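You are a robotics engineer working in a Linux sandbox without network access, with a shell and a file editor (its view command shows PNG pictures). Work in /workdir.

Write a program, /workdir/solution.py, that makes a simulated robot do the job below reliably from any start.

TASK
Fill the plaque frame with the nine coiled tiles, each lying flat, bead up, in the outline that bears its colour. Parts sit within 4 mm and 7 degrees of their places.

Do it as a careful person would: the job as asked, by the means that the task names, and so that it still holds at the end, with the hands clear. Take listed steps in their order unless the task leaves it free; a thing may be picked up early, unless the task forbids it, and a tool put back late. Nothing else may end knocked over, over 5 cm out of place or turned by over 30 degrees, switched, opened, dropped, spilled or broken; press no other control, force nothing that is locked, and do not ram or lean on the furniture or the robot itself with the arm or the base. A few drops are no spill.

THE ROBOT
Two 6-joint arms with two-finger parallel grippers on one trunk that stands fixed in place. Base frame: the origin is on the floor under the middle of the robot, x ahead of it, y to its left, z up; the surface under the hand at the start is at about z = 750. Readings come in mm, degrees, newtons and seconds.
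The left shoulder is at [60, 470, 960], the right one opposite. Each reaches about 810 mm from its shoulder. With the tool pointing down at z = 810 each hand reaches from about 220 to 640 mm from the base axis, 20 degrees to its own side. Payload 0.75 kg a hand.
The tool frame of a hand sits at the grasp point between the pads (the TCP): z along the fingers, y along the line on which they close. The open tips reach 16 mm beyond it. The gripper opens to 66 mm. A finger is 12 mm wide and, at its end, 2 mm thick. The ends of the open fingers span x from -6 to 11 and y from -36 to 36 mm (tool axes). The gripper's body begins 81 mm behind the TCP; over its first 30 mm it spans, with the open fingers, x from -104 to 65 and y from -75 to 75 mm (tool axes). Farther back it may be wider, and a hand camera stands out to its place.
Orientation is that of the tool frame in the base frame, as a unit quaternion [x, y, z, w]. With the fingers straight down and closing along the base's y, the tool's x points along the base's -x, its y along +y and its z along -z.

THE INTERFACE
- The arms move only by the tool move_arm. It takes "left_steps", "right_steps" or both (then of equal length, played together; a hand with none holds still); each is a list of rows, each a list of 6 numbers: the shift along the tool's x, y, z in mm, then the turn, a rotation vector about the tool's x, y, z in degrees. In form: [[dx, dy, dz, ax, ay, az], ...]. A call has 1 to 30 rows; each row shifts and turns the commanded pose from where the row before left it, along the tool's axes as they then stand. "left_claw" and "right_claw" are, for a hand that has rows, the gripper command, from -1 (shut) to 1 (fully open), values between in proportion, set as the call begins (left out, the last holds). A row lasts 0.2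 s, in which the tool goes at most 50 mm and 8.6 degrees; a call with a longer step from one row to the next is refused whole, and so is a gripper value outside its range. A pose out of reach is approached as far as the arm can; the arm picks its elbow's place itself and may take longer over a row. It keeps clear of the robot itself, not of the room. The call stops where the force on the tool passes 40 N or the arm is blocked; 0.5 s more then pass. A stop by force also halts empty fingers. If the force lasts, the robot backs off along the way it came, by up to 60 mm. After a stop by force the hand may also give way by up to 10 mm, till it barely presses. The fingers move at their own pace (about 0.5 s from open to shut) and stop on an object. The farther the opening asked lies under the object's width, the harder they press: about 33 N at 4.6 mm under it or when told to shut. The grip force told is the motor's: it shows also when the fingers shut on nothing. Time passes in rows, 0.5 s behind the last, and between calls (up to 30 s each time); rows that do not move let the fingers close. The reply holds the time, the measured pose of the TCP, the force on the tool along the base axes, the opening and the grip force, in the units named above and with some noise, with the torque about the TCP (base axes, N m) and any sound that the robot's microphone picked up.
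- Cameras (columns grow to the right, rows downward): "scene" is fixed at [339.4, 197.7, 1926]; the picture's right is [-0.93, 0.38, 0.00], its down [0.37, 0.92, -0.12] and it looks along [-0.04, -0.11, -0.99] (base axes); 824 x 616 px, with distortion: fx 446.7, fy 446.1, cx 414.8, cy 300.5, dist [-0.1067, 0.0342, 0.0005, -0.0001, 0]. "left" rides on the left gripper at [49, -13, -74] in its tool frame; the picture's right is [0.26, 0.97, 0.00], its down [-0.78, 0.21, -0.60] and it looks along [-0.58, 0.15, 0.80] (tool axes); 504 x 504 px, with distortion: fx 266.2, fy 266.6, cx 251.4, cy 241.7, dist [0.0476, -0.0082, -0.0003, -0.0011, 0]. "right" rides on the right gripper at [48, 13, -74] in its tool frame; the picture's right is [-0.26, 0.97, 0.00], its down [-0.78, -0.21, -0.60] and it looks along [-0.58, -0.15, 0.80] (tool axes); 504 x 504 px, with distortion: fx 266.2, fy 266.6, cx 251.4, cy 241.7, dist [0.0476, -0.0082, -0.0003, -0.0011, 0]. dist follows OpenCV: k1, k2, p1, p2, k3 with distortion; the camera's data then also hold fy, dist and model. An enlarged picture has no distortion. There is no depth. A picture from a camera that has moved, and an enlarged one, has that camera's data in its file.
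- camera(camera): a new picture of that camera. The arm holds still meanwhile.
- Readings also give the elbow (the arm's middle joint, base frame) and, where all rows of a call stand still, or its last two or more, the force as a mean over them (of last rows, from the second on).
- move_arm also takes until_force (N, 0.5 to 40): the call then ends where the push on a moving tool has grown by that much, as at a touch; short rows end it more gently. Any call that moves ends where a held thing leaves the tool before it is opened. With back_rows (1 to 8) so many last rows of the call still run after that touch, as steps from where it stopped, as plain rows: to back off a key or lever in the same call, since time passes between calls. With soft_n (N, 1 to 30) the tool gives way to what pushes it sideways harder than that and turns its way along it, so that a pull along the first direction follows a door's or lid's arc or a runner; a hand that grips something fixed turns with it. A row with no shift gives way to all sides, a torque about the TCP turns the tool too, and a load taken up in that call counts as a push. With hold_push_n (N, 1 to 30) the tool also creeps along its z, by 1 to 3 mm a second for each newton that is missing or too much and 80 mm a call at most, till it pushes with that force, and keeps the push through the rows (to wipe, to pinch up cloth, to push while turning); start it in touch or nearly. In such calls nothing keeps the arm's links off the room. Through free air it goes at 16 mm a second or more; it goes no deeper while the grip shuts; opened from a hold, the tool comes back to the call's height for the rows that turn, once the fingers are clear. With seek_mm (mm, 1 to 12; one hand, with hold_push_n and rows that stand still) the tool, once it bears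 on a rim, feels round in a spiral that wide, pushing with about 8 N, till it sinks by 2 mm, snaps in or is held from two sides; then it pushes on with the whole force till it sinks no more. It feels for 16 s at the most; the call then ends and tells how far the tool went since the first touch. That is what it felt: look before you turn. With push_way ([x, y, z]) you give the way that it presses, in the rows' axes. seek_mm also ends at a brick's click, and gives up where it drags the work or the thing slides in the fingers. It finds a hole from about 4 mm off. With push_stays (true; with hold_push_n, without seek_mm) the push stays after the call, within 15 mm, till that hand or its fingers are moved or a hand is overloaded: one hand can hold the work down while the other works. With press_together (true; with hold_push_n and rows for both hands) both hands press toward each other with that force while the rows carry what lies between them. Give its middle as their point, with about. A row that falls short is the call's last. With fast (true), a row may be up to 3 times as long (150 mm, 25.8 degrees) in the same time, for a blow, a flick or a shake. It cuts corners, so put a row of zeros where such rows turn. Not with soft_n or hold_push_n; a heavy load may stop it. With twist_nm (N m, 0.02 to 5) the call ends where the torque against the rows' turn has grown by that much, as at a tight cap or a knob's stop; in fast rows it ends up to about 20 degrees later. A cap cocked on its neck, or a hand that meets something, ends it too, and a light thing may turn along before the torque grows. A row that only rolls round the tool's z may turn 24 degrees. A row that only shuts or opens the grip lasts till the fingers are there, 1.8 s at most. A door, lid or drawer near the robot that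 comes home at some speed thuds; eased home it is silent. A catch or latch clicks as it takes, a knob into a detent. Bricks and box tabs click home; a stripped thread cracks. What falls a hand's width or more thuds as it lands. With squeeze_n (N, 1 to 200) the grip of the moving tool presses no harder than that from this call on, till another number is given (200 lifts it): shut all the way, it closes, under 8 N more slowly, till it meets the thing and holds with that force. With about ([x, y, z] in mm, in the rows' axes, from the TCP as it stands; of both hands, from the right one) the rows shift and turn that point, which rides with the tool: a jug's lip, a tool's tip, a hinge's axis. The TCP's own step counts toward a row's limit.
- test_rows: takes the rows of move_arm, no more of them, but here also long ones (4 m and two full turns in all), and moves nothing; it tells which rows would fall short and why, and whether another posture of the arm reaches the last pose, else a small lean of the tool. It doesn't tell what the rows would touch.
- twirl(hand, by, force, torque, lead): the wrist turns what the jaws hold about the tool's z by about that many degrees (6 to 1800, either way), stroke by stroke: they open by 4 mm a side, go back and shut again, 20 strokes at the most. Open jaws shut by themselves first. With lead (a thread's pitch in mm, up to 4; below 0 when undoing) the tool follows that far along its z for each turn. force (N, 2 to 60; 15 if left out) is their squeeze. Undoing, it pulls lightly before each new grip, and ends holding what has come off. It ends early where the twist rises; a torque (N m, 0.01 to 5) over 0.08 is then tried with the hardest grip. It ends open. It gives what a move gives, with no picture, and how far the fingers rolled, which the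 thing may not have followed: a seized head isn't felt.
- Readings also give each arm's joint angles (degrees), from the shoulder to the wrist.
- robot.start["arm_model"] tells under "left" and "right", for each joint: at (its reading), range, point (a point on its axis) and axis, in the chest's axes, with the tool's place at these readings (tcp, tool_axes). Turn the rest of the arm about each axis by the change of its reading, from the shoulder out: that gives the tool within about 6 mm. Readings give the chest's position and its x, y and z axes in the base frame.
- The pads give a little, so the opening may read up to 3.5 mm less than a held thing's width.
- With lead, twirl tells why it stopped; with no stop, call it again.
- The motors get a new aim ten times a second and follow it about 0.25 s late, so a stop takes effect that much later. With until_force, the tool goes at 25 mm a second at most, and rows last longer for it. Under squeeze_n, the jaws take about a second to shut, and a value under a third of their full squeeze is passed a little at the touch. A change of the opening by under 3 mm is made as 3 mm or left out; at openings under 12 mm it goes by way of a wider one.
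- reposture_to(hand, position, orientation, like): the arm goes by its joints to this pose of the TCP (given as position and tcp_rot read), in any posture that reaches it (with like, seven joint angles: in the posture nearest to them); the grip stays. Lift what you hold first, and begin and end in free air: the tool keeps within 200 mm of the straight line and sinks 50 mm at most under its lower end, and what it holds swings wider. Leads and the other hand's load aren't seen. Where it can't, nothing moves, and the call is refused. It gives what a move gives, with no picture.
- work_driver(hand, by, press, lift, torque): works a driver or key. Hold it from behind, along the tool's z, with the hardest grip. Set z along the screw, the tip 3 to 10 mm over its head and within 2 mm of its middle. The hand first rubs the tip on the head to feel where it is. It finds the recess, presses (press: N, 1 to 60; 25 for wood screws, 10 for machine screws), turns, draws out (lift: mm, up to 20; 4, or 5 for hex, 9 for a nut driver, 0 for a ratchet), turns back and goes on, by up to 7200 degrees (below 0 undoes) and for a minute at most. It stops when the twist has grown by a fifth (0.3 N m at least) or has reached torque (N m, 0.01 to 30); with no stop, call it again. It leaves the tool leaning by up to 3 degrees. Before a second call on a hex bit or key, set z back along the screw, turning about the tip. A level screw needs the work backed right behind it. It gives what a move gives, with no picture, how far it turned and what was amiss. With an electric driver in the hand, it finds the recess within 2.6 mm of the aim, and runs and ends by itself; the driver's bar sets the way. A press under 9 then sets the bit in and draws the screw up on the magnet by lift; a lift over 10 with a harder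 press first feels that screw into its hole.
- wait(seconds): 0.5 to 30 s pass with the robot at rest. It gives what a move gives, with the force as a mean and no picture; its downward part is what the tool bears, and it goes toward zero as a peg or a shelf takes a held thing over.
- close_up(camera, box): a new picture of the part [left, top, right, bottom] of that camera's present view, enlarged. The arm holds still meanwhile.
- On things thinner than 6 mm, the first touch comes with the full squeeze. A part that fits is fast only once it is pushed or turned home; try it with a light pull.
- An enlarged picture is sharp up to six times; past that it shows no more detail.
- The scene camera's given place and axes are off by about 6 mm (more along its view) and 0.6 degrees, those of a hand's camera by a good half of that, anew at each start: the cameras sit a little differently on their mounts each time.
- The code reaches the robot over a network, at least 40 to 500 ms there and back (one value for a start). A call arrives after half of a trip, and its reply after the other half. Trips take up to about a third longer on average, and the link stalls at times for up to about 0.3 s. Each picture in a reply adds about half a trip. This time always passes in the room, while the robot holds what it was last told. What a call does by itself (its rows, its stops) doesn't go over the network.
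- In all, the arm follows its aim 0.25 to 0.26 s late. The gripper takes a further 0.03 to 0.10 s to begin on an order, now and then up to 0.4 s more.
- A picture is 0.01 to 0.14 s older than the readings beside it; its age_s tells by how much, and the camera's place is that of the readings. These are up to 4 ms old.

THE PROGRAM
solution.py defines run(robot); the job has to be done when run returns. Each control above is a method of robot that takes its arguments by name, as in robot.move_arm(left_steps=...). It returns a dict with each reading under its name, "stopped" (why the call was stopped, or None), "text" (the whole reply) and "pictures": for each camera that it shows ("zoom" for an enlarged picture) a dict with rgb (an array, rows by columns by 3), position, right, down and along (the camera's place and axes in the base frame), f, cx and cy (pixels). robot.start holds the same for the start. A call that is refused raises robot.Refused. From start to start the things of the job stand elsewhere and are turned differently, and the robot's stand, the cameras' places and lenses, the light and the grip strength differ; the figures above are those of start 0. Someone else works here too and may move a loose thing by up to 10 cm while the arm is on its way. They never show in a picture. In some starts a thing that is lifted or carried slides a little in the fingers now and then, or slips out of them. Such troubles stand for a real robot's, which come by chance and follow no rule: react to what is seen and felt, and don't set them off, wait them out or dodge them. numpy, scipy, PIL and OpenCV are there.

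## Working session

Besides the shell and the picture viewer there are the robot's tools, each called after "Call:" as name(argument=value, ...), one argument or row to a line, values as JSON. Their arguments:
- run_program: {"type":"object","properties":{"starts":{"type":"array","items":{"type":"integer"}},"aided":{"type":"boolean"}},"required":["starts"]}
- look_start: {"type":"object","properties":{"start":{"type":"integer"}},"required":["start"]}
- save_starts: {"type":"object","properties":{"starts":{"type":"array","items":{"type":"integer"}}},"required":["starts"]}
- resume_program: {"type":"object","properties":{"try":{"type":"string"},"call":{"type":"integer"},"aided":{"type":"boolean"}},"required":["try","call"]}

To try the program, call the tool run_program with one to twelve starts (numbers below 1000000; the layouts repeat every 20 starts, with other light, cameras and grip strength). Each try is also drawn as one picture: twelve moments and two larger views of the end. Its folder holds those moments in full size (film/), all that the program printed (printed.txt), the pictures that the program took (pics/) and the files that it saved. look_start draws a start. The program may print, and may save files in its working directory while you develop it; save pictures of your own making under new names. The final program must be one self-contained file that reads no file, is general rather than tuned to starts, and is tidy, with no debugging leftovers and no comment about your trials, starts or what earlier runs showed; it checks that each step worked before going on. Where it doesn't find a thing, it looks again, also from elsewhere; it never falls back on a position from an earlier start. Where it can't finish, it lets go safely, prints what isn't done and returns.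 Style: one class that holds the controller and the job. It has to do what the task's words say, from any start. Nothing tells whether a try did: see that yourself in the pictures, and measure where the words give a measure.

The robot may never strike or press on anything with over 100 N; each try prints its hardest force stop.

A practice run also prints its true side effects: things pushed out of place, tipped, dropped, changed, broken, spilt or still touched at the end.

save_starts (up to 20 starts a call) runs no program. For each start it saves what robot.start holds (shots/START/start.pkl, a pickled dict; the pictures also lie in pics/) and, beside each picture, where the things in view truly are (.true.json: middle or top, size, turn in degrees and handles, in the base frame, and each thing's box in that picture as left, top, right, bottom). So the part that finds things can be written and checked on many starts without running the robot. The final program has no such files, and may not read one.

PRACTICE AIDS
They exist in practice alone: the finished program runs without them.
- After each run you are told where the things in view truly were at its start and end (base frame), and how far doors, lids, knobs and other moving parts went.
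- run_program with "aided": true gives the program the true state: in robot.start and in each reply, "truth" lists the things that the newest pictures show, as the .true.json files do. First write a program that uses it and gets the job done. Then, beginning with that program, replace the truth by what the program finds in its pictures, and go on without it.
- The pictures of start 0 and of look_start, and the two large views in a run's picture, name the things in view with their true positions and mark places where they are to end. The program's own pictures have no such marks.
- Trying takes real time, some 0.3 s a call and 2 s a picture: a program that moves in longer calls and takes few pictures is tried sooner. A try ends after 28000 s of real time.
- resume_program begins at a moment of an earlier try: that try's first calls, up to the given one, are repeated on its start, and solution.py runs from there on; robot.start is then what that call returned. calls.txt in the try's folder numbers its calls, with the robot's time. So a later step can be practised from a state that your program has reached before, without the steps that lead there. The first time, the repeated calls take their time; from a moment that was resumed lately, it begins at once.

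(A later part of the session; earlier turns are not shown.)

Call:
run_program(
  starts=[60,61,62,63,64,65],
)

```text
start 60: the program ran to its end; ended at 801 s after 480 calls; force stops 0; side effects: none; picture: runs/038_start60/film.png
truly, at the start (base frame, mm): plaque frame middle [351.0, 87.0, 758.0], turned -93.0 degrees; coiled tile middle [384.0, 549.0, 771.0], turned -123.0 degrees; coiled tile middle [249.0, -325.0, 770.0], turned 18.0 degrees; coiled tile middle [384.0, 263.0, 770.0], turned 76.0 degrees; coiled tile middle [424.0, -155.0, 770.0], turned -164.0 degrees; coiled tile middle [250.0, 484.0, 770.0], turned 160.0 degrees; coiled tile middle [435.0, -292.0, 768.0], turned -141.0 degrees; coiled tile middle [220.0, 258.0, 770.0], turned -153.0 degrees; coiled tile middle [278.0, -207.0, 770.0], turned -138.0 degrees; coiled tile middle [377.0, 384.0, 770.0], turned 91.0 degrees; black ribbon middle [467.0, 101.0, 751.0], its own corners [[447.0, 311.0, 751.0], [447.0, -102.0, 751.0], [517.0, -177.0, 751.0], [488.0, 402.0, 751.0]], 100% lying open; fully wound handle middle [535.0, -305.0, 754.0], turned -22.0 degrees; bare cardboard frame middle [530.0, 75.0, 752.0], turned -95.0 degrees; bare cardboard frame middle [535.0, -55.0, 752.0], turned -82.0 degrees; tile board middle [325.0, -208.0, 754.0], turned -90.0 degrees; loose twine end middle [523.0, -491.0, 752.0]
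truly, at the end (base frame, mm): plaque frame middle [349.0, 87.0, 758.0], turned -93.0 degrees; coiled tile middle [311.0, 149.0, 770.0], turned -93.0 degrees; coiled tile middle [306.0, 88.0, 770.0], turned -93.0 degrees; coiled tile middle [303.0, 30.0, 770.0], turned -92.0 degrees; coiled tile middle [353.0, 147.0, 771.0], turned -93.0 degrees; coiled tile middle [350.0, 87.0, 770.0], turned -94.0 degrees; coiled tile middle [346.0, 28.0, 771.0], turned -92.0 degrees; coiled tile middle [396.0, 142.0, 770.0], turned -93.0 degrees; coiled tile middle [393.0, 85.0, 771.0], turned -93.0 degrees; coiled tile middle [389.0, 27.0, 771.0], turned -93.0 degrees; lining cloth middle [-129.0, -1009.0, 766.0], its own corners [[-289.0, -1129.0, 766.0], [10.0, -1142.0, 767.0], [26.0, -898.0, 766.0], [-272.0, -886.0, 766.0]], 100% lying open
truly, parts that move: loaded glue stick slides from -28 (shut) to 72 (open) mm: 0 at the start, 0 to 0 on the way, 0 at the end; glue gun trigger turns from 0 (shut) to 20 (open) degrees: -0 at the start, -0 to -0 on the way, -0 at the end; wire stand turns from 105 (shut) to 0 (open) degrees: 0 at the start, 0 to 0 on the way, 0 at the end
Setback: the blue tile does not lie flat.
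All nine tiles lie in their outlines.

start 61: the program ran to its end; ended at 671 s after 420 calls; force stops 0; side effects: none; picture: runs/038_start61/film.png
truly, at the start (base frame, mm): plaque frame middle [435.0, 90.0, 758.0], turned -90.0 degrees; coiled tile middle [495.0, 527.0, 770.0], turned -79.0 degrees; coiled tile middle [355.0, -361.0, 770.0], turned 129.0 degrees; coiled tile middle [471.0, 276.0, 770.0], turned -102.0 degrees; coiled tile middle [461.0, -88.0, 770.0], turned 167.0 degrees; coiled tile middle [373.0, 417.0, 770.0], turned 55.0 degrees; coiled tile middle [351.0, -243.0, 770.0], turned -88.0 degrees; coiled tile middle [334.0, 298.0, 770.0], turned 110.0 degrees; coiled tile middle [489.0, -234.0, 770.0], turned -7.0 degrees; coiled tile middle [500.0, 447.0, 770.0], turned -178.0 degrees; black ribbon middle [567.0, 102.0, 751.0], its own corners [[547.0, 312.0, 751.0], [547.0, -102.0, 751.0], [617.0, -177.0, 751.0], [588.0, 402.0, 751.0]], 100% lying open; tile board middle [417.0, -203.0, 754.0], turned -86.0 degrees; bare cardboard frame middle [630.0, 75.0, 752.0], turned -95.0 degrees; bare cardboard frame middle [635.0, -55.0, 752.0], turned -82.0 degrees; tile board middle [426.0, 382.0, 754.0], turned -92.0 degrees; cardboard base panel middle [635.0, 250.0, 752.0], turned -87.0 degrees
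truly, at the end (base frame, mm): plaque frame middle [433.0, 90.0, 758.0], turned -90.0 degrees; coiled tile middle [391.0, 149.0, 770.0], turned -90.0 degrees; coiled tile middle [390.0, 92.0, 771.0], turned -90.0 degrees; coiled tile middle [390.0, 30.0, 771.0], turned -90.0 degrees; coiled tile middle [431.0, 150.0, 771.0], turned -90.0 degrees; coiled tile middle [433.0, 90.0, 771.0], turned -90.0 degrees; coiled tile middle [431.0, 30.0, 770.0], turned -90.0 degrees; coiled tile middle [477.0, 148.0, 771.0], turned -90.0 degrees; coiled tile middle [478.0, 87.0, 770.0], turned -90.0 degrees; coiled tile middle [476.0, 31.0, 770.0], turned -90.0 degrees; lining cloth middle [-28.0, -1009.0, 766.0], its own corners [[-188.0, -1129.0, 766.0], [110.0, -1142.0, 767.0], [127.0, -898.0, 766.0], [-172.0, -886.0, 766.0]], 100% lying open
truly, parts that move: loaded glue stick slides from -28 (shut) to 72 (open) mm: 0 at the start, 0 to 0 on the way, 0 at the end; glue gun trigger turns from 0 (shut) to 20 (open) degrees: -0 at the start, -0 to -0 on the way, -0 at the end; wire stand turns from 105 (shut) to 0 (open) degrees: 0 at the start, 0 to 0 on the way, 0 at the end
Setback: the green tile has moved.
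All nine tiles lie in their outlines.

start 62: the program ran to its end; ended at 747 s after 384 calls; force stops 0; side effects: none; picture: runs/038_start62/film.png
truly, at the start (base frame, mm): plaque frame middle [329.0, 164.0, 758.0], turned -83.0 degrees; coiled tile middle [379.0, 595.0, 770.0], turned -157.0 degrees; coiled tile middle [247.0, -276.0, 770.0], turned 83.0 degrees; coiled tile middle [372.0, 346.0, 770.0], turned 35.0 degrees; coiled tile middle [385.0, -324.0, 769.0], turned 5.0 degrees; coiled tile middle [246.0, 527.0, 770.0], turned -68.0 degrees; coiled tile middle [348.0, -209.0, 770.0], turned -33.0 degrees; coiled tile middle [255.0, 330.0, 770.0], turned 2.0 degrees; coiled tile middle [253.0, -83.0, 770.0], turned 37.0 degrees; coiled tile middle [361.0, 452.0, 770.0], turned 92.0 degrees; loose twine end middle [523.0, -440.0, 752.0]; fully wound handle middle [535.0, -255.0, 754.0], turned -22.0 degrees; tile board middle [341.0, -158.0, 754.0], turned -89.0 degrees; black ribbon middle [467.0, 152.0, 751.0], its own corners [[447.0, 362.0, 751.0], [447.0, -52.0, 751.0], [517.0, -127.0, 751.0], [488.0, 452.0, 751.0]], 100% lying open; bare cardboard frame middle [530.0, 125.0, 752.0], turned -95.0 degrees; bare cardboard frame middle [535.0, -5.0, 752.0], turned -82.0 degrees
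truly, at the end (base frame, mm): plaque frame middle [330.0, 165.0, 758.0], turned -83.0 degrees; coiled tile middle [281.0, 219.0, 771.0], turned -83.0 degrees; coiled tile middle [286.0, 161.0, 771.0], turned -83.0 degrees; coiled tile middle [294.0, 101.0, 770.0], turned -83.0 degrees; coiled tile middle [323.0, 225.0, 771.0], turned -83.0 degrees; coiled tile middle [329.0, 165.0, 771.0], turned -83.0 degrees; coiled tile middle [336.0, 106.0, 770.0], turned -84.0 degrees; coiled tile middle [366.0, 228.0, 770.0], turned -83.0 degrees; coiled tile middle [374.0, 170.0, 770.0], turned -83.0 degrees; coiled tile middle [379.0, 113.0, 770.0], turned -83.0 degrees; lining cloth middle [-128.0, -959.0, 766.0], its own corners [[-288.0, -1079.0, 766.0], [10.0, -1092.0, 767.0], [27.0, -848.0, 766.0], [-272.0, -836.0, 766.0]], 100% lying open
truly, parts that move: sewing desk lid turns from 0 (shut) to 100 (open) degrees: -0 at the start, -0 to -0 on the way, -0 at the end; loaded glue stick slides from -28 (shut) to 72 (open) mm: 0 at the start, 0 to 0 on the way, 0 at the end; glue gun trigger turns from 0 (shut) to 20 (open) degrees: -0 at the start, -0 to -0 on the way, -0 at the end; wire stand turns from 105 (shut) to 0 (open) degrees: 0 at the start, 0 to 0 on the way, 0 at the end
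All nine tiles lie in their outlines.

start 63: the program ran to its end; ended at 770 s after 407 calls; force stops 0; side effects: none; picture: runs/038_start63/film.png
truly, at the start (base frame, mm): plaque frame middle [360.0, 174.0, 758.0], turned -91.0 degrees; coiled tile middle [382.0, 625.0, 770.0], turned -99.0 degrees; coiled tile middle [230.0, -265.0, 770.0], turned 100.0 degrees; coiled tile middle [373.0, 376.0, 770.0], turned -100.0 degrees; coiled tile middle [425.0, -90.0, 769.0], turned 50.0 degrees; coiled tile middle [286.0, 601.0, 770.0], turned 93.0 degrees; coiled tile middle [361.0, -242.0, 770.0], turned -123.0 degrees; coiled tile middle [235.0, 497.0, 770.0], turned 172.0 degrees; coiled tile middle [235.0, -28.0, 770.0], turned 160.0 degrees; coiled tile middle [375.0, 473.0, 770.0], turned 94.0 degrees; tile board middle [319.0, -112.0, 754.0], turned -88.0 degrees; black ribbon middle [467.0, 201.0, 751.0], its own corners [[447.0, 411.0, 751.0], [447.0, -2.0, 751.0], [517.0, -77.0, 751.0], [488.0, 502.0, 751.0]], 100% lying open; bare cardboard frame middle [535.0, 45.0, 752.0], turned -82.0 degrees; fully wound handle middle [535.0, -205.0, 754.0], turned -22.0 degrees; bare cardboard frame middle [530.0, 175.0, 752.0], turned -95.0 degrees; loaded glue stick middle [625.0, 299.0, 883.0], slid to 0.0 (shut -28.0, open 72.0)
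truly, at the end (base frame, mm): plaque frame middle [359.0, 175.0, 758.0], turned -90.0 degrees; coiled tile middle [317.0, 235.0, 770.0], turned -90.0 degrees; coiled tile middle [315.0, 176.0, 771.0], turned -90.0 degrees; coiled tile middle [315.0, 116.0, 770.0], turned -89.0 degrees; coiled tile middle [358.0, 235.0, 770.0], turned -90.0 degrees; coiled tile middle [360.0, 174.0, 771.0], turned -89.0 degrees; coiled tile middle [360.0, 115.0, 770.0], turned -90.0 degrees; coiled tile middle [403.0, 232.0, 770.0], turned -90.0 degrees; coiled tile middle [403.0, 174.0, 770.0], turned -90.0 degrees; coiled tile middle [401.0, 116.0, 770.0], turned -90.0 degrees; lining cloth middle [-128.0, -909.0, 766.0], its own corners [[-289.0, -1029.0, 766.0], [10.0, -1042.0, 767.0], [26.0, -798.0, 766.0], [-272.0, -786.0, 766.0]], 100% lying open; sewing desk lid middle [346.0, -961.0, 759.0], turned to -0.0 degrees (shut 0.0, open 100.0); bead jar middle [50.0, -1130.0, 813.0], turned -90.0 degrees
truly, parts that move: loaded glue stick slides from -28 (shut) to 72 (open) mm: 0 at the start, 0 to 0 on the way, 0 at the end; sewing desk lid turns from 0 (shut) to 100 (open) degrees: -0 at the start, -0 to -0 on the way, -0 at the end; wire stand turns from 105 (shut) to 0 (open) degrees: 0 at the start, 0 to 0 on the way, 0 at the end; glue gun trigger turns from 0 (shut) to 20 (open) degrees: -0 at the start, -0 to -0 on the way, -0 at the end
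All nine tiles lie in their outlines.

start 64: the program ran to its end; ended at 698 s after 419 calls; force stops 0; side effects: none; picture: runs/038_start64/film.png
truly, at the start (base frame, mm): plaque frame middle [330.0, 193.0, 758.0], turned -86.0 degrees; coiled tile middle [328.0, 658.0, 770.0], turned 102.0 degrees; coiled tile middle [291.0, -238.0, 770.0], turned 92.0 degrees; coiled tile middle [362.0, 407.0, 770.0], turned -99.0 degrees; coiled tile middle [394.0, -60.0, 770.0], turned -64.0 degrees; coiled tile middle [242.0, 521.0, 770.0], turned -84.0 degrees; coiled tile middle [403.0, -264.0, 770.0], turned 177.0 degrees; coiled tile middle [224.0, 406.0, 770.0], turned -76.0 degrees; coiled tile middle [269.0, 17.0, 770.0], turned -149.0 degrees; coiled tile middle [394.0, 543.0, 770.0], turned 150.0 degrees; tile board middle [329.0, -109.0, 754.0], turned -93.0 degrees; black ribbon middle [467.0, 201.0, 751.0], its own corners [[447.0, 411.0, 751.0], [447.0, -2.0, 751.0], [517.0, -77.0, 751.0], [488.0, 502.0, 751.0]], 100% lying open; fully wound handle middle [535.0, -205.0, 754.0], turned -22.0 degrees; bare cardboard frame middle [530.0, 175.0, 752.0], turned -95.0 degrees; bare cardboard frame middle [535.0, 45.0, 752.0], turned -82.0 degrees; loose twine end middle [523.0, -391.0, 752.0]
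truly, at the end (base frame, mm): plaque frame middle [331.0, 194.0, 758.0], turned -86.0 degrees; coiled tile middle [285.0, 251.0, 770.0], turned -86.0 degrees; coiled tile middle [288.0, 192.0, 770.0], turned -87.0 degrees; coiled tile middle [291.0, 132.0, 770.0], turned -86.0 degrees; coiled tile middle [329.0, 254.0, 770.0], turned -86.0 degrees; coiled tile middle [331.0, 193.0, 770.0], turned -85.0 degrees; coiled tile middle [334.0, 134.0, 770.0], turned -86.0 degrees; coiled tile middle [371.0, 253.0, 770.0], turned -86.0 degrees; coiled tile middle [375.0, 196.0, 770.0], turned -86.0 degrees; coiled tile middle [377.0, 138.0, 770.0], turned -86.0 degrees; lining cloth middle [-128.0, -909.0, 766.0], its own corners [[-289.0, -1029.0, 766.0], [10.0, -1042.0, 767.0], [26.0, -798.0, 766.0], [-272.0, -786.0, 766.0]], 100% lying open; sewing desk lid middle [346.0, -961.0, 759.0], turned to -0.0 degrees (shut 0.0, open 100.0); tile board middle [311.0, 509.0, 754.0], turned -89.0 degrees; bead jar middle [50.0, -1130.0, 813.0], turned -90.0 degrees
truly, parts that move: sewing desk lid turns from 0 (shut) to 100 (open) degrees: -0 at the start, -0 to -0 on the way, -0 at the end; loaded glue stick slides from -28 (shut) to 72 (open) mm: 0 at the start, 0 to 0 on the way, 0 at the end; glue gun trigger turns from 0 (shut) to 20 (open) degrees: -0 at the start, -0 to -0 on the way, -0 at the end; wire stand turns from 105 (shut) to 0 (open) degrees: 0 at the start, 0 to 0 on the way, 0 at the end
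All nine tiles lie in their outlines.

start 65: the program ran to its end; ended at 959 s after 520 calls; force stops 0; side effects: none; picture: runs/038_start65/film.png
truly, at the start (base frame, mm): plaque frame middle [423.0, 145.0, 758.0], turned -103.0 degrees; coiled tile middle [490.0, 561.0, 770.0], turned 10.0 degrees; coiled tile middle [345.0, -247.0, 770.0], turned 129.0 degrees; coiled tile middle [487.0, 350.0, 770.0], turned -177.0 degrees; coiled tile middle [482.0, -46.0, 770.0], turned 39.0 degrees; coiled tile middle [353.0, 602.0, 770.0], turned 168.0 degrees; coiled tile middle [500.0, -308.0, 770.0], turned -120.0 degrees; coiled tile middle [358.0, 341.0, 770.0], turned 79.0 degrees; coiled tile middle [376.0, -132.0, 770.0], turned -121.0 degrees; coiled tile middle [390.0, 476.0, 770.0], turned 130.0 degrees; tile board middle [438.0, -160.0, 754.0], turned -89.0 degrees; fully wound handle middle [635.0, -255.0, 754.0], turned -22.0 degrees; loose twine end middle [623.0, -441.0, 752.0]; black ribbon middle [567.0, 151.0, 751.0], its own corners [[547.0, 361.0, 751.0], [547.0, -52.0, 751.0], [617.0, -127.0, 751.0], [588.0, 452.0, 751.0]], 100% lying open; woven basket middle [780.0, -140.0, 804.0], turned -8.0 degrees; bare cardboard frame middle [635.0, -5.0, 752.0], turned -82.0 degrees
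truly, at the end (base frame, mm): plaque frame middle [424.0, 141.0, 758.0], turned -104.0 degrees; coiled tile middle [398.0, 209.0, 770.0], turned -104.0 degrees; coiled tile middle [382.0, 154.0, 770.0], turned -104.0 degrees; coiled tile middle [368.0, 96.0, 770.0], turned -103.0 degrees; coiled tile middle [439.0, 199.0, 770.0], turned -105.0 degrees; coiled tile middle [423.0, 140.0, 771.0], turned -105.0 degrees; coiled tile middle [409.0, 83.0, 770.0], turned -104.0 degrees; coiled tile middle [480.0, 186.0, 770.0], turned -105.0 degrees; coiled tile middle [466.0, 129.0, 770.0], turned -105.0 degrees; coiled tile middle [451.0, 74.0, 770.0], turned -104.0 degrees; lining cloth middle [-29.0, -959.0, 766.0], its own corners [[-189.0, -1079.0, 766.0], [110.0, -1092.0, 767.0], [126.0, -848.0, 766.0], [-172.0, -836.0, 766.0]], 100% lying open
truly, parts that move: glue gun trigger turns from 0 (shut) to 20 (open) degrees: -0 at the start, -0 to -0 on the way, -0 at the end; loaded glue stick slides from -28 (shut) to 72 (open) mm: 0 at the start, 0 to 0 on the way, 0 at the end; wire stand turns from 105 (shut) to 0 (open) degrees: 0 at the start, 0 to 0 on the way, 0 at the end
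All nine tiles lie in their outlines.
```

```bash
cd /workdir && md5sum solution.py final_v7.py && python3 chk.py <<E
60 349 87 -93 311 149 770 -93 306 88 770 -93 303 30 770 -92 353 147 771 -93 350 87 770 -94 346 28 771 -92 396 142 770 -93 393 85 771 -93 389 27 771 -93
61 433 90 -90 391 149 770 -90 390 92 771 -90 390 30 771 -90 431 150 771 -90 433 90 771 -90 431 30 770 -90 477 148 771 -90 478 87 770 -90 476 31 770 -90
62 330 165 -83 281 219 771 -83 286 161 771 -83 294 101 770 -83 323 225 771 -83 329 165 771 -83 336 106 770 -84 366 228 770 -83 374 170 770 -83 379 113 770 -83
63 359 175 -90 317 235 770 -90 315 176 771 -90 315 116 770 -89 358 235 770 -90 360 174 771 -89 360 115 770 -90 403 232 770 -90 403 174 770 -90 401 116 770 -90
64 331 194 -86 285 251 770 -86 288 192 770 -87 291 132 770 -86 329 254 770 -86 331 193 770 -85 334 134 770 -86 371 253 770 -86 375 196 770 -86 377 138 770 -86
65 424 141 -104 398 209 770 -104 382 154 770 -104 368 96 770 -103 439 199 770 -105 423 140 771 -105 409 83 770 -104 480 186 770 -105 466 129 770 -105 451 74 770 -104
E
cat chk.py; ls
```

```text
1edd8852110f2b85baa173aae4cbb975  solution.py
1edd8852110f2b85baa173aae4cbb975  final_v7.py
60 worst 2.2 mm (yellow) 1 deg, z 770..771
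61 worst 3.2 mm (purple) 0 deg, z 770..771
62 worst 2.0 mm (blue) 1 deg, z 770..771
63 worst 2.7 mm (white) 1 deg, z 770..771
64 worst 2.8 mm (blue) 1 deg, z 770..770
65 worst 2.2 mm (yellow) 1 deg, z 770..771
"""paste: plaque x y yaw then nine x y z yaw, one try a line"""
from lib import *
import sys
for l in sys.stdin:
    v=list(map(float,l.split())); P=flat_pose(v[1],v[2],0,v[3]); e=[]
    for c,(x,y,z,yaw) in zip(TRUTH,np.reshape(v[4:],(9,4))):
        t=TILES[c]; h=apply(P,(*(t.home+(t.corners.max(0)+t.corners.min(0))/2),0)); e.append((np.hypot(x-h[0],y-h[1]),abs(yaw-v[3]),z))
    e=np.array(e); print(int(v[0]),'worst %.1f mm (%s) %.0f deg, z %.0f..%.0f'%(e[:,0].max(),TRUTH[e[:,0].argmax()],e[:,1].max(),e[:,2].min(),e[:,2].max()))
__pycache__
b2.py
b3.py
ba_plaque.py
brief.sh
build.sh
cam.py
chk.py
ds.py
exp1.py
exp2.py
exp3.py
exp4.py
final_v6.py
final_v7.py
fingers.pkl
fits.pkl
held011.pkl
held018.pkl
kin.py
lib.py
model0.py
mont.py
o1.txt
o2.txt
pics
rim.py
runs
seg.sh
shots
solution.py
src
src_v1
src_v2
src_v3
src_v4
src_v5
src_v6
src_v7
start0
t021.txt
t1.py
t10.py
t11.py
t12.py
t13.py
t14.py
t15.py
t16.py
t17.py
t18.py
t19.py
t2.py
t20.py
t21.py
t22.py
t23.py
t24.py
t25.py
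t26.py
t27.py
t28.py
t29.py
t3.py
t30.py
t31.py
t32.py
t33.py
t34.py
t35.py
t36.py
t4.py
t40.py
t41.py
t42.py
t43.py
t44.py
t45.py
t46.py
t47.py
t48.py
t5.py
t6.py
t7.py
t8.py
t9.py
v
v1.png
v2.png
x_aside.py
x_drop.py
x_force.py
x_lost.py
```

Call:
run_program(
  starts=[66,67,68,69,70,71],
)

```text
start 66: the program ran to its end; ended at 947 s after 463 calls; force stops 0; side effects: none; picture: runs/039_start66/film.png
truly, at the start (base frame, mm): plaque frame middle [404.0, 165.0, 758.0], turned -85.0 degrees; coiled tile middle [431.0, 650.0, 770.0], turned -86.0 degrees; coiled tile middle [339.0, -258.0, 770.0], turned 96.0 degrees; coiled tile middle [531.0, 618.0, 769.0], turned -165.0 degrees; coiled tile middle [488.0, -76.0, 770.0], turned 20.0 degrees; coiled tile middle [355.0, 553.0, 770.0], turned 0.0 degrees; coiled tile middle [481.0, -263.0, 770.0], turned -71.0 degrees; coiled tile middle [413.0, 358.0, 770.0], turned 58.0 degrees; coiled tile middle [361.0, -77.0, 770.0], turned 53.0 degrees; coiled tile middle [484.0, 459.0, 770.0], turned -162.0 degrees; tile board middle [427.0, -130.0, 754.0], turned -90.0 degrees; fully wound handle middle [635.0, -205.0, 754.0], turned -22.0 degrees; loose twine end middle [623.0, -391.0, 752.0]; black ribbon middle [567.0, 201.0, 751.0], its own corners [[547.0, 411.0, 751.0], [547.0, -2.0, 751.0], [617.0, -77.0, 751.0], [588.0, 502.0, 751.0]], 100% lying open
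truly, at the end (base frame, mm): plaque frame middle [409.0, 162.0, 758.0], turned -85.0 degrees; coiled tile middle [363.0, 218.0, 770.0], turned -85.0 degrees; coiled tile middle [366.0, 160.0, 770.0], turned -84.0 degrees; coiled tile middle [373.0, 100.0, 771.0], turned -85.0 degrees; coiled tile middle [403.0, 222.0, 770.0], turned -85.0 degrees; coiled tile middle [410.0, 162.0, 771.0], turned -86.0 degrees; coiled tile middle [414.0, 103.0, 771.0], turned -85.0 degrees; coiled tile middle [448.0, 223.0, 770.0], turned -85.0 degrees; coiled tile middle [453.0, 165.0, 770.0], turned -86.0 degrees; coiled tile middle [456.0, 108.0, 770.0], turned -84.0 degrees; lining cloth middle [-28.0, -909.0, 766.0], its own corners [[-189.0, -1029.0, 766.0], [110.0, -1042.0, 767.0], [126.0, -798.0, 766.0], [-172.0, -786.0, 766.0]], 100% lying open; bead jar middle [150.0, -1130.0, 813.0], turned -90.0 degrees
truly, parts that move: sewing desk top drawer slides from 0 (shut) to 340 (open) mm: 0 at the start, 0 to 0 on the way, 0 at the end; loaded glue stick slides from -28 (shut) to 72 (open) mm: 0 at the start, 0 to 0 on the way, 0 at the end; glue gun trigger turns from 0 (shut) to 20 (open) degrees: -0 at the start, -0 to -0 on the way, -0 at the end; wire stand turns from 105 (shut) to 0 (open) degrees: 0 at the start, 0 to 0 on the way, 0 at the end
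All nine tiles lie in their outlines.

start 67: the program ran to its end; ended at 766 s after 425 calls; force stops 0; side effects: none; picture: runs/039_start67/film.png
truly, at the start (base frame, mm): plaque frame middle [325.0, 35.0, 758.0], turned -94.0 degrees; coiled tile middle [403.0, 455.0, 770.0], turned -123.0 degrees; coiled tile middle [266.0, -320.0, 770.0], turned -150.0 degrees; coiled tile middle [373.0, 208.0, 770.0], turned -12.0 degrees; coiled tile middle [421.0, -244.0, 769.0], turned -121.0 degrees; coiled tile middle [255.0, 454.0, 770.0], turned 13.0 degrees; coiled tile middle [366.0, -422.0, 770.0], turned -26.0 degrees; coiled tile middle [260.0, 238.0, 770.0], turned -136.0 degrees; coiled tile middle [245.0, -213.0, 770.0], turned -110.0 degrees; coiled tile middle [397.0, 341.0, 770.0], turned -1.0 degrees; black ribbon middle [467.0, 51.0, 751.0], its own corners [[447.0, 261.0, 751.0], [447.0, -152.0, 751.0], [517.0, -227.0, 751.0], [488.0, 352.0, 751.0]], 100% lying open; tile board middle [317.0, -292.0, 754.0], turned -90.0 degrees; bare cardboard frame middle [535.0, -105.0, 752.0], turned -82.0 degrees; bare cardboard frame middle [530.0, 25.0, 752.0], turned -95.0 degrees; fully wound handle middle [535.0, -355.0, 754.0], turned -22.0 degrees; loose twine end middle [523.0, -541.0, 752.0]
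truly, at the end (base frame, mm): plaque frame middle [324.0, 40.0, 758.0], turned -93.0 degrees; coiled tile middle [286.0, 102.0, 770.0], turned -93.0 degrees; coiled tile middle [280.0, 45.0, 770.0], turned -93.0 degrees; coiled tile middle [276.0, -17.0, 771.0], turned -93.0 degrees; coiled tile middle [328.0, 100.0, 770.0], turned -95.0 degrees; coiled tile middle [324.0, 40.0, 771.0], turned -94.0 degrees; coiled tile middle [319.0, -19.0, 771.0], turned -93.0 degrees; coiled tile middle [371.0, 94.0, 770.0], turned -93.0 degrees; coiled tile middle [367.0, 38.0, 771.0], turned -93.0 degrees; coiled tile middle [362.0, -21.0, 771.0], turned -94.0 degrees
truly, parts that move: loaded glue stick slides from -28 (shut) to 72 (open) mm: 0 at the start, 0 to 0 on the way, 0 at the end; glue gun trigger turns from 0 (shut) to 20 (open) degrees: -0 at the start, -0 to -0 on the way, -0 at the end; wire stand turns from 105 (shut) to 0 (open) degrees: 0 at the start, 0 to 0 on the way, 0 at the end
All nine tiles lie in their outlines.

start 68: the program ran to its end; ended at 669 s after 399 calls; force stops 0; side effects: none; picture: runs/039_start68/film.png
truly, at the start (base frame, mm): plaque frame middle [383.0, 128.0, 758.0], turned -90.0 degrees; coiled tile middle [462.0, 545.0, 770.0], turned 11.0 degrees; coiled tile middle [383.0, -227.0, 770.0], turned -84.0 degrees; coiled tile middle [457.0, 312.0, 770.0], turned 63.0 degrees; coiled tile middle [421.0, -80.0, 770.0], turned 96.0 degrees; coiled tile middle [358.0, 589.0, 770.0], turned 29.0 degrees; coiled tile middle [470.0, -175.0, 770.0], turned -153.0 degrees; coiled tile middle [321.0, 303.0, 770.0], turned 40.0 degrees; coiled tile middle [283.0, -58.0, 770.0], turned 167.0 degrees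; coiled tile middle [447.0, 464.0, 770.0], turned -161.0 degrees; tile board middle [375.0, -158.0, 754.0], turned -90.0 degrees; black ribbon middle [517.0, 151.0, 751.0], its own corners [[497.0, 361.0, 751.0], [497.0, -52.0, 751.0], [567.0, -127.0, 751.0], [538.0, 452.0, 751.0]], 100% lying open; bare cardboard frame middle [580.0, 125.0, 752.0], turned -95.0 degrees; bare cardboard frame middle [585.0, -5.0, 752.0], turned -82.0 degrees; fully wound handle middle [585.0, -255.0, 754.0], turned -22.0 degrees; loaded glue stick middle [675.0, 249.0, 883.0], slid to 0.0 (shut -28.0, open 72.0)
truly, at the end (base frame, mm): plaque frame middle [386.0, 129.0, 758.0], turned -90.0 degrees; coiled tile middle [344.0, 189.0, 770.0], turned -90.0 degrees; coiled tile middle [342.0, 130.0, 770.0], turned -90.0 degrees; coiled tile middle [342.0, 70.0, 770.0], turned -90.0 degrees; coiled tile middle [387.0, 189.0, 771.0], turned -90.0 degrees; coiled tile middle [386.0, 128.0, 771.0], turned -91.0 degrees; coiled tile middle [385.0, 69.0, 771.0], turned -90.0 degrees; coiled tile middle [430.0, 185.0, 770.0], turned -90.0 degrees; coiled tile middle [430.0, 129.0, 770.0], turned -89.0 degrees; coiled tile middle [428.0, 70.0, 771.0], turned -89.0 degrees; lining cloth middle [-79.0, -959.0, 766.0], its own corners [[-239.0, -1079.0, 766.0], [60.0, -1092.0, 767.0], [76.0, -848.0, 766.0], [-222.0, -836.0, 766.0]], 100% lying open
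truly, parts that move: loaded glue stick slides from -28 (shut) to 72 (open) mm: 0 at the start, 0 to 0 on the way, 0 at the end; glue gun trigger turns from 0 (shut) to 20 (open) degrees: -0 at the start, -0 to -0 on the way, -0 at the end; wire stand turns from 105 (shut) to 0 (open) degrees: 0 at the start, 0 to 0 on the way, 0 at the end
All nine tiles lie in their outlines.

start 69: the program ran to its end; ended at 702 s after 423 calls; force stops 0; side effects: none; picture: runs/039_start69/film.png
truly, at the start (base frame, mm): plaque frame middle [458.0, 203.0, 758.0], turned -93.0 degrees; coiled tile middle [529.0, 648.0, 770.0], turned 52.0 degrees; coiled tile middle [384.0, -164.0, 770.0], turned -52.0 degrees; coiled tile middle [506.0, 399.0, 770.0], turned 34.0 degrees; coiled tile middle [559.0, -16.0, 770.0], turned 24.0 degrees; coiled tile middle [379.0, 571.0, 770.0], turned 102.0 degrees; coiled tile middle [568.0, -177.0, 769.0], turned -121.0 degrees; coiled tile middle [394.0, 451.0, 770.0], turned -162.0 degrees; coiled tile middle [432.0, 5.0, 770.0], turned -96.0 degrees; coiled tile middle [531.0, 500.0, 770.0], turned 100.0 degrees; tile board middle [463.0, -130.0, 754.0], turned -91.0 degrees; fully wound handle middle [685.0, -205.0, 754.0], turned -22.0 degrees; black ribbon middle [617.0, 201.0, 751.0], its own corners [[597.0, 411.0, 751.0], [597.0, -2.0, 751.0], [667.0, -77.0, 751.0], [638.0, 502.0, 751.0]], 100% lying open; loose twine end middle [673.0, -391.0, 752.0]
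truly, at the end (base frame, mm): plaque frame middle [456.0, 207.0, 758.0], turned -94.0 degrees; coiled tile middle [419.0, 269.0, 771.0], turned -94.0 degrees; coiled tile middle [414.0, 212.0, 771.0], turned -92.0 degrees; coiled tile middle [410.0, 151.0, 770.0], turned -93.0 degrees; coiled tile middle [461.0, 267.0, 770.0], turned -94.0 degrees; coiled tile middle [457.0, 208.0, 770.0], turned -92.0 degrees; coiled tile middle [453.0, 149.0, 770.0], turned -92.0 degrees; coiled tile middle [504.0, 261.0, 771.0], turned -94.0 degrees; coiled tile middle [500.0, 203.0, 770.0], turned -94.0 degrees; coiled tile middle [495.0, 146.0, 770.0], turned -94.0 degrees; lining cloth middle [22.0, -909.0, 766.0], its own corners [[-139.0, -1029.0, 766.0], [160.0, -1042.0, 767.0], [176.0, -798.0, 766.0], [-122.0, -786.0, 766.0]], 100% lying open; sewing desk top drawer middle [75.0, -940.0, 645.0], slid to 0.0 (shut 0.0, open 340.0)
truly, parts that move: sewing desk top drawer slides from 0 (shut) to 340 (open) mm: 0 at the start, 0 to 0 on the way, 0 at the end; loaded glue stick slides from -28 (shut) to 72 (open) mm: 0 at the start, 0 to 0 on the way, 0 at the end; glue gun trigger turns from 0 (shut) to 20 (open) degrees: -0 at the start, -0 to -0 on the way, -0 at the end
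Setback: the brown tile slipped out of the fingers.
All nine tiles lie in their outlines.

start 70: the program ran to its end; ended at 581 s after 358 calls; force stops 0; side effects: none; picture: runs/039_start70/film.png
truly, at the start (base frame, mm): plaque frame middle [335.0, 190.0, 758.0], turned -90.0 degrees; coiled tile middle [256.0, 554.0, 770.0], turned -48.0 degrees; coiled tile middle [251.0, -210.0, 770.0], turned -48.0 degrees; coiled tile middle [376.0, 362.0, 770.0], turned 66.0 degrees; coiled tile middle [432.0, 27.0, 768.0], turned -62.0 degrees; coiled tile middle [263.0, 642.0, 770.0], turned 2.0 degrees; coiled tile middle [417.0, -148.0, 770.0], turned -112.0 degrees; coiled tile middle [246.0, 425.0, 770.0], turned 97.0 degrees; coiled tile middle [278.0, -34.0, 770.0], turned -110.0 degrees; coiled tile middle [406.0, 495.0, 770.0], turned -159.0 degrees; tile board middle [325.0, -108.0, 754.0], turned -90.0 degrees; fully wound handle middle [535.0, -205.0, 754.0], turned -22.0 degrees; black ribbon middle [467.0, 201.0, 751.0], its own corners [[447.0, 411.0, 751.0], [447.0, -2.0, 751.0], [517.0, -77.0, 751.0], [488.0, 502.0, 751.0]], 100% lying open; bare cardboard frame middle [535.0, 45.0, 752.0], turned -82.0 degrees; bare cardboard frame middle [530.0, 175.0, 752.0], turned -95.0 degrees; woven basket middle [680.0, -90.0, 804.0], turned -8.0 degrees
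truly, at the end (base frame, mm): plaque frame middle [337.0, 191.0, 758.0], turned -90.0 degrees; coiled tile middle [295.0, 250.0, 770.0], turned -90.0 degrees; coiled tile middle [293.0, 192.0, 771.0], turned -89.0 degrees; coiled tile middle [293.0, 131.0, 770.0], turned -90.0 degrees; coiled tile middle [337.0, 249.0, 771.0], turned -90.0 degrees; coiled tile middle [338.0, 190.0, 771.0], turned -90.0 degrees; coiled tile middle [336.0, 131.0, 770.0], turned -90.0 degrees; coiled tile middle [380.0, 248.0, 770.0], turned -90.0 degrees; coiled tile middle [381.0, 189.0, 770.0], turned -90.0 degrees; coiled tile middle [379.0, 132.0, 770.0], turned -90.0 degrees; lining cloth middle [-128.0, -909.0, 766.0], its own corners [[-289.0, -1029.0, 766.0], [10.0, -1042.0, 767.0], [26.0, -798.0, 766.0], [-272.0, -786.0, 766.0]], 100% lying open; sewing desk lid middle [346.0, -961.0, 759.0], turned to -0.0 degrees (shut 0.0, open 100.0); bead jar middle [50.0, -1130.0, 813.0], turned -90.0 degrees
truly, parts that move: sewing desk lid turns from 0 (shut) to 100 (open) degrees: -0 at the start, -0 to -0 on the way, -0 at the end; loaded glue stick slides from -28 (shut) to 72 (open) mm: 0 at the start, 0 to 0 on the way, 0 at the end; glue gun trigger turns from 0 (shut) to 20 (open) degrees: -0 at the start, -0 to -0 on the way, -0 at the end; wire stand turns from 105 (shut) to 0 (open) degrees: 0 at the start, 0 to 0 on the way, 0 at the end
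All nine tiles lie in their outlines.

start 71: the program ran to its end; ended at 672 s after 415 calls; force stops 0; side effects: none; picture: runs/039_start71/film.png
truly, at the start (base frame, mm): plaque frame middle [345.0, 170.0, 758.0], turned -91.0 degrees; coiled tile middle [465.0, 647.0, 770.0], turned -67.0 degrees; coiled tile middle [270.0, -237.0, 770.0], turned 38.0 degrees; coiled tile middle [423.0, 382.0, 770.0], turned -102.0 degrees; coiled tile middle [411.0, -107.0, 770.0], turned 75.0 degrees; coiled tile middle [353.0, 601.0, 770.0], turned 8.0 degrees; coiled tile middle [412.0, -205.0, 770.0], turned -129.0 degrees; coiled tile middle [293.0, 457.0, 770.0], turned -121.0 degrees; coiled tile middle [293.0, -97.0, 770.0], turned -11.0 degrees; coiled tile middle [428.0, 480.0, 770.0], turned 92.0 degrees; tile board middle [364.0, -143.0, 754.0], turned -90.0 degrees; black ribbon middle [517.0, 201.0, 751.0], its own corners [[497.0, 411.0, 751.0], [497.0, -2.0, 751.0], [567.0, -77.0, 751.0], [538.0, 502.0, 751.0]], 100% lying open; bare cardboard frame middle [585.0, 45.0, 752.0], turned -82.0 degrees; bare cardboard frame middle [580.0, 175.0, 752.0], turned -95.0 degrees; fully wound handle middle [585.0, -205.0, 754.0], turned -22.0 degrees; twine rosette middle [665.0, 40.0, 753.0], turned -90.0 degrees
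truly, at the end (base frame, mm): plaque frame middle [344.0, 171.0, 758.0], turned -91.0 degrees; coiled tile middle [304.0, 231.0, 770.0], turned -91.0 degrees; coiled tile middle [301.0, 173.0, 770.0], turned -91.0 degrees; coiled tile middle [299.0, 112.0, 770.0], turned -91.0 degrees; coiled tile middle [347.0, 230.0, 770.0], turned -91.0 degrees; coiled tile middle [344.0, 170.0, 771.0], turned -92.0 degrees; coiled tile middle [342.0, 111.0, 771.0], turned -91.0 degrees; coiled tile middle [390.0, 227.0, 770.0], turned -92.0 degrees; coiled tile middle [388.0, 170.0, 770.0], turned -91.0 degrees; coiled tile middle [386.0, 111.0, 770.0], turned -91.0 degrees; lining cloth middle [-78.0, -909.0, 766.0], its own corners [[-239.0, -1029.0, 766.0], [60.0, -1042.0, 767.0], [76.0, -798.0, 766.0], [-222.0, -786.0, 766.0]], 100% lying open; bead jar middle [100.0, -1130.0, 813.0], turned -90.0 degrees
truly, parts that move: loaded glue stick slides from -28 (shut) to 72 (open) mm: 0 at the start, 0 to 0 on the way, 0 at the end; glue gun trigger turns from 0 (shut) to 20 (open) degrees: -0 at the start, -0 to -0 on the way, -0 at the end; wire stand turns from 105 (shut) to 0 (open) degrees: 0 at the start, 0 to 0 on the way, 0 at the end
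All nine tiles lie in their outlines.
```

```bash
cd /workdir && python3 chk.py <<E
66 409 162 -85 363 218 770 -85 366 160 770 -84 373 100 771 -85 403 222 770 -85 410 162 771 -86 414 103 771 -85 448 223 770 -85 453 165 770 -86 456 108 770 -84
67 324 40 -93 286 102 770 -93 280 45 770 -93 276 -17 771 -93 328 100 770 -95 324 40 771 -94 319 -19 771 -93 371 94 770 -93 367 38 771 -93 362 -21 771 -94
68 386 129 -90 344 189 770 -90 342 130 770 -90 342 70 770 -90 387 189 771 -90 386 128 771 -91 385 69 771 -90 430 185 770 -90 430 129 770 -89 428 70 771 -89
69 456 207 -94 419 269 771 -94 414 212 771 -92 410 151 770 -93 461 267 770 -94 457 208 770 -92 453 149 770 -92 504 261 771 -94 500 203 770 -94 495 146 770 -94
70 337 191 -90 295 250 770 -90 293 192 771 -89 293 131 770 -90 337 249 771 -90 338 190 771 -90 336 131 770 -90 380 248 770 -90 381 189 770 -90 379 132 770 -90
71 344 171 -91 304 231 770 -91 301 173 770 -91 299 112 770 -91 347 230 770 -91 344 170 771 -92 342 111 771 -91 390 227 770 -92 388 170 770 -91 386 111 770 -91
E
cat runs/039_start69/printed.txt; grep -h . runs/038_start6*/printed.txt runs/039_start*/printed.txt | sort | uniq -c; md5sum solution.py; ls runs/039_start69 runs/039_start69/film; grep -n -i -E "left the|slip|thud|drop|lost|sound" runs/039_start69/calls.txt | head -20
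```

```text
66 worst 2.0 mm (blue) 1 deg, z 770..771
67 worst 2.6 mm (green) 2 deg, z 770..771
68 worst 2.2 mm (brown) 1 deg, z 770..771
69 worst 2.3 mm (white) 2 deg, z 770..771
70 worst 2.1 mm (green) 1 deg, z 770..771
71 worst 2.4 mm (pink) 1 deg, z 770..771
Setback: the brown tile slipped out of the fingers.
All nine tiles lie in their outlines.
     12 All nine tiles lie in their outlines.
      1 Setback: the blue tile does not lie flat.
      1 Setback: the brown tile slipped out of the fingers.
      1 Setback: the green tile has moved.
1edd8852110f2b85baa173aae4cbb975  solution.py
runs/039_start69:
calls.txt
film
film.png
pics
printed.txt
solution.py

runs/039_start69/film:
00_0s.png
01_43s.png
02_72s.png
03_109s.png
04_138s.png
05_194s.png
06_242s.png
07_316s.png
08_397s.png
09_533s.png
10_626s.png
11_702s.png
```

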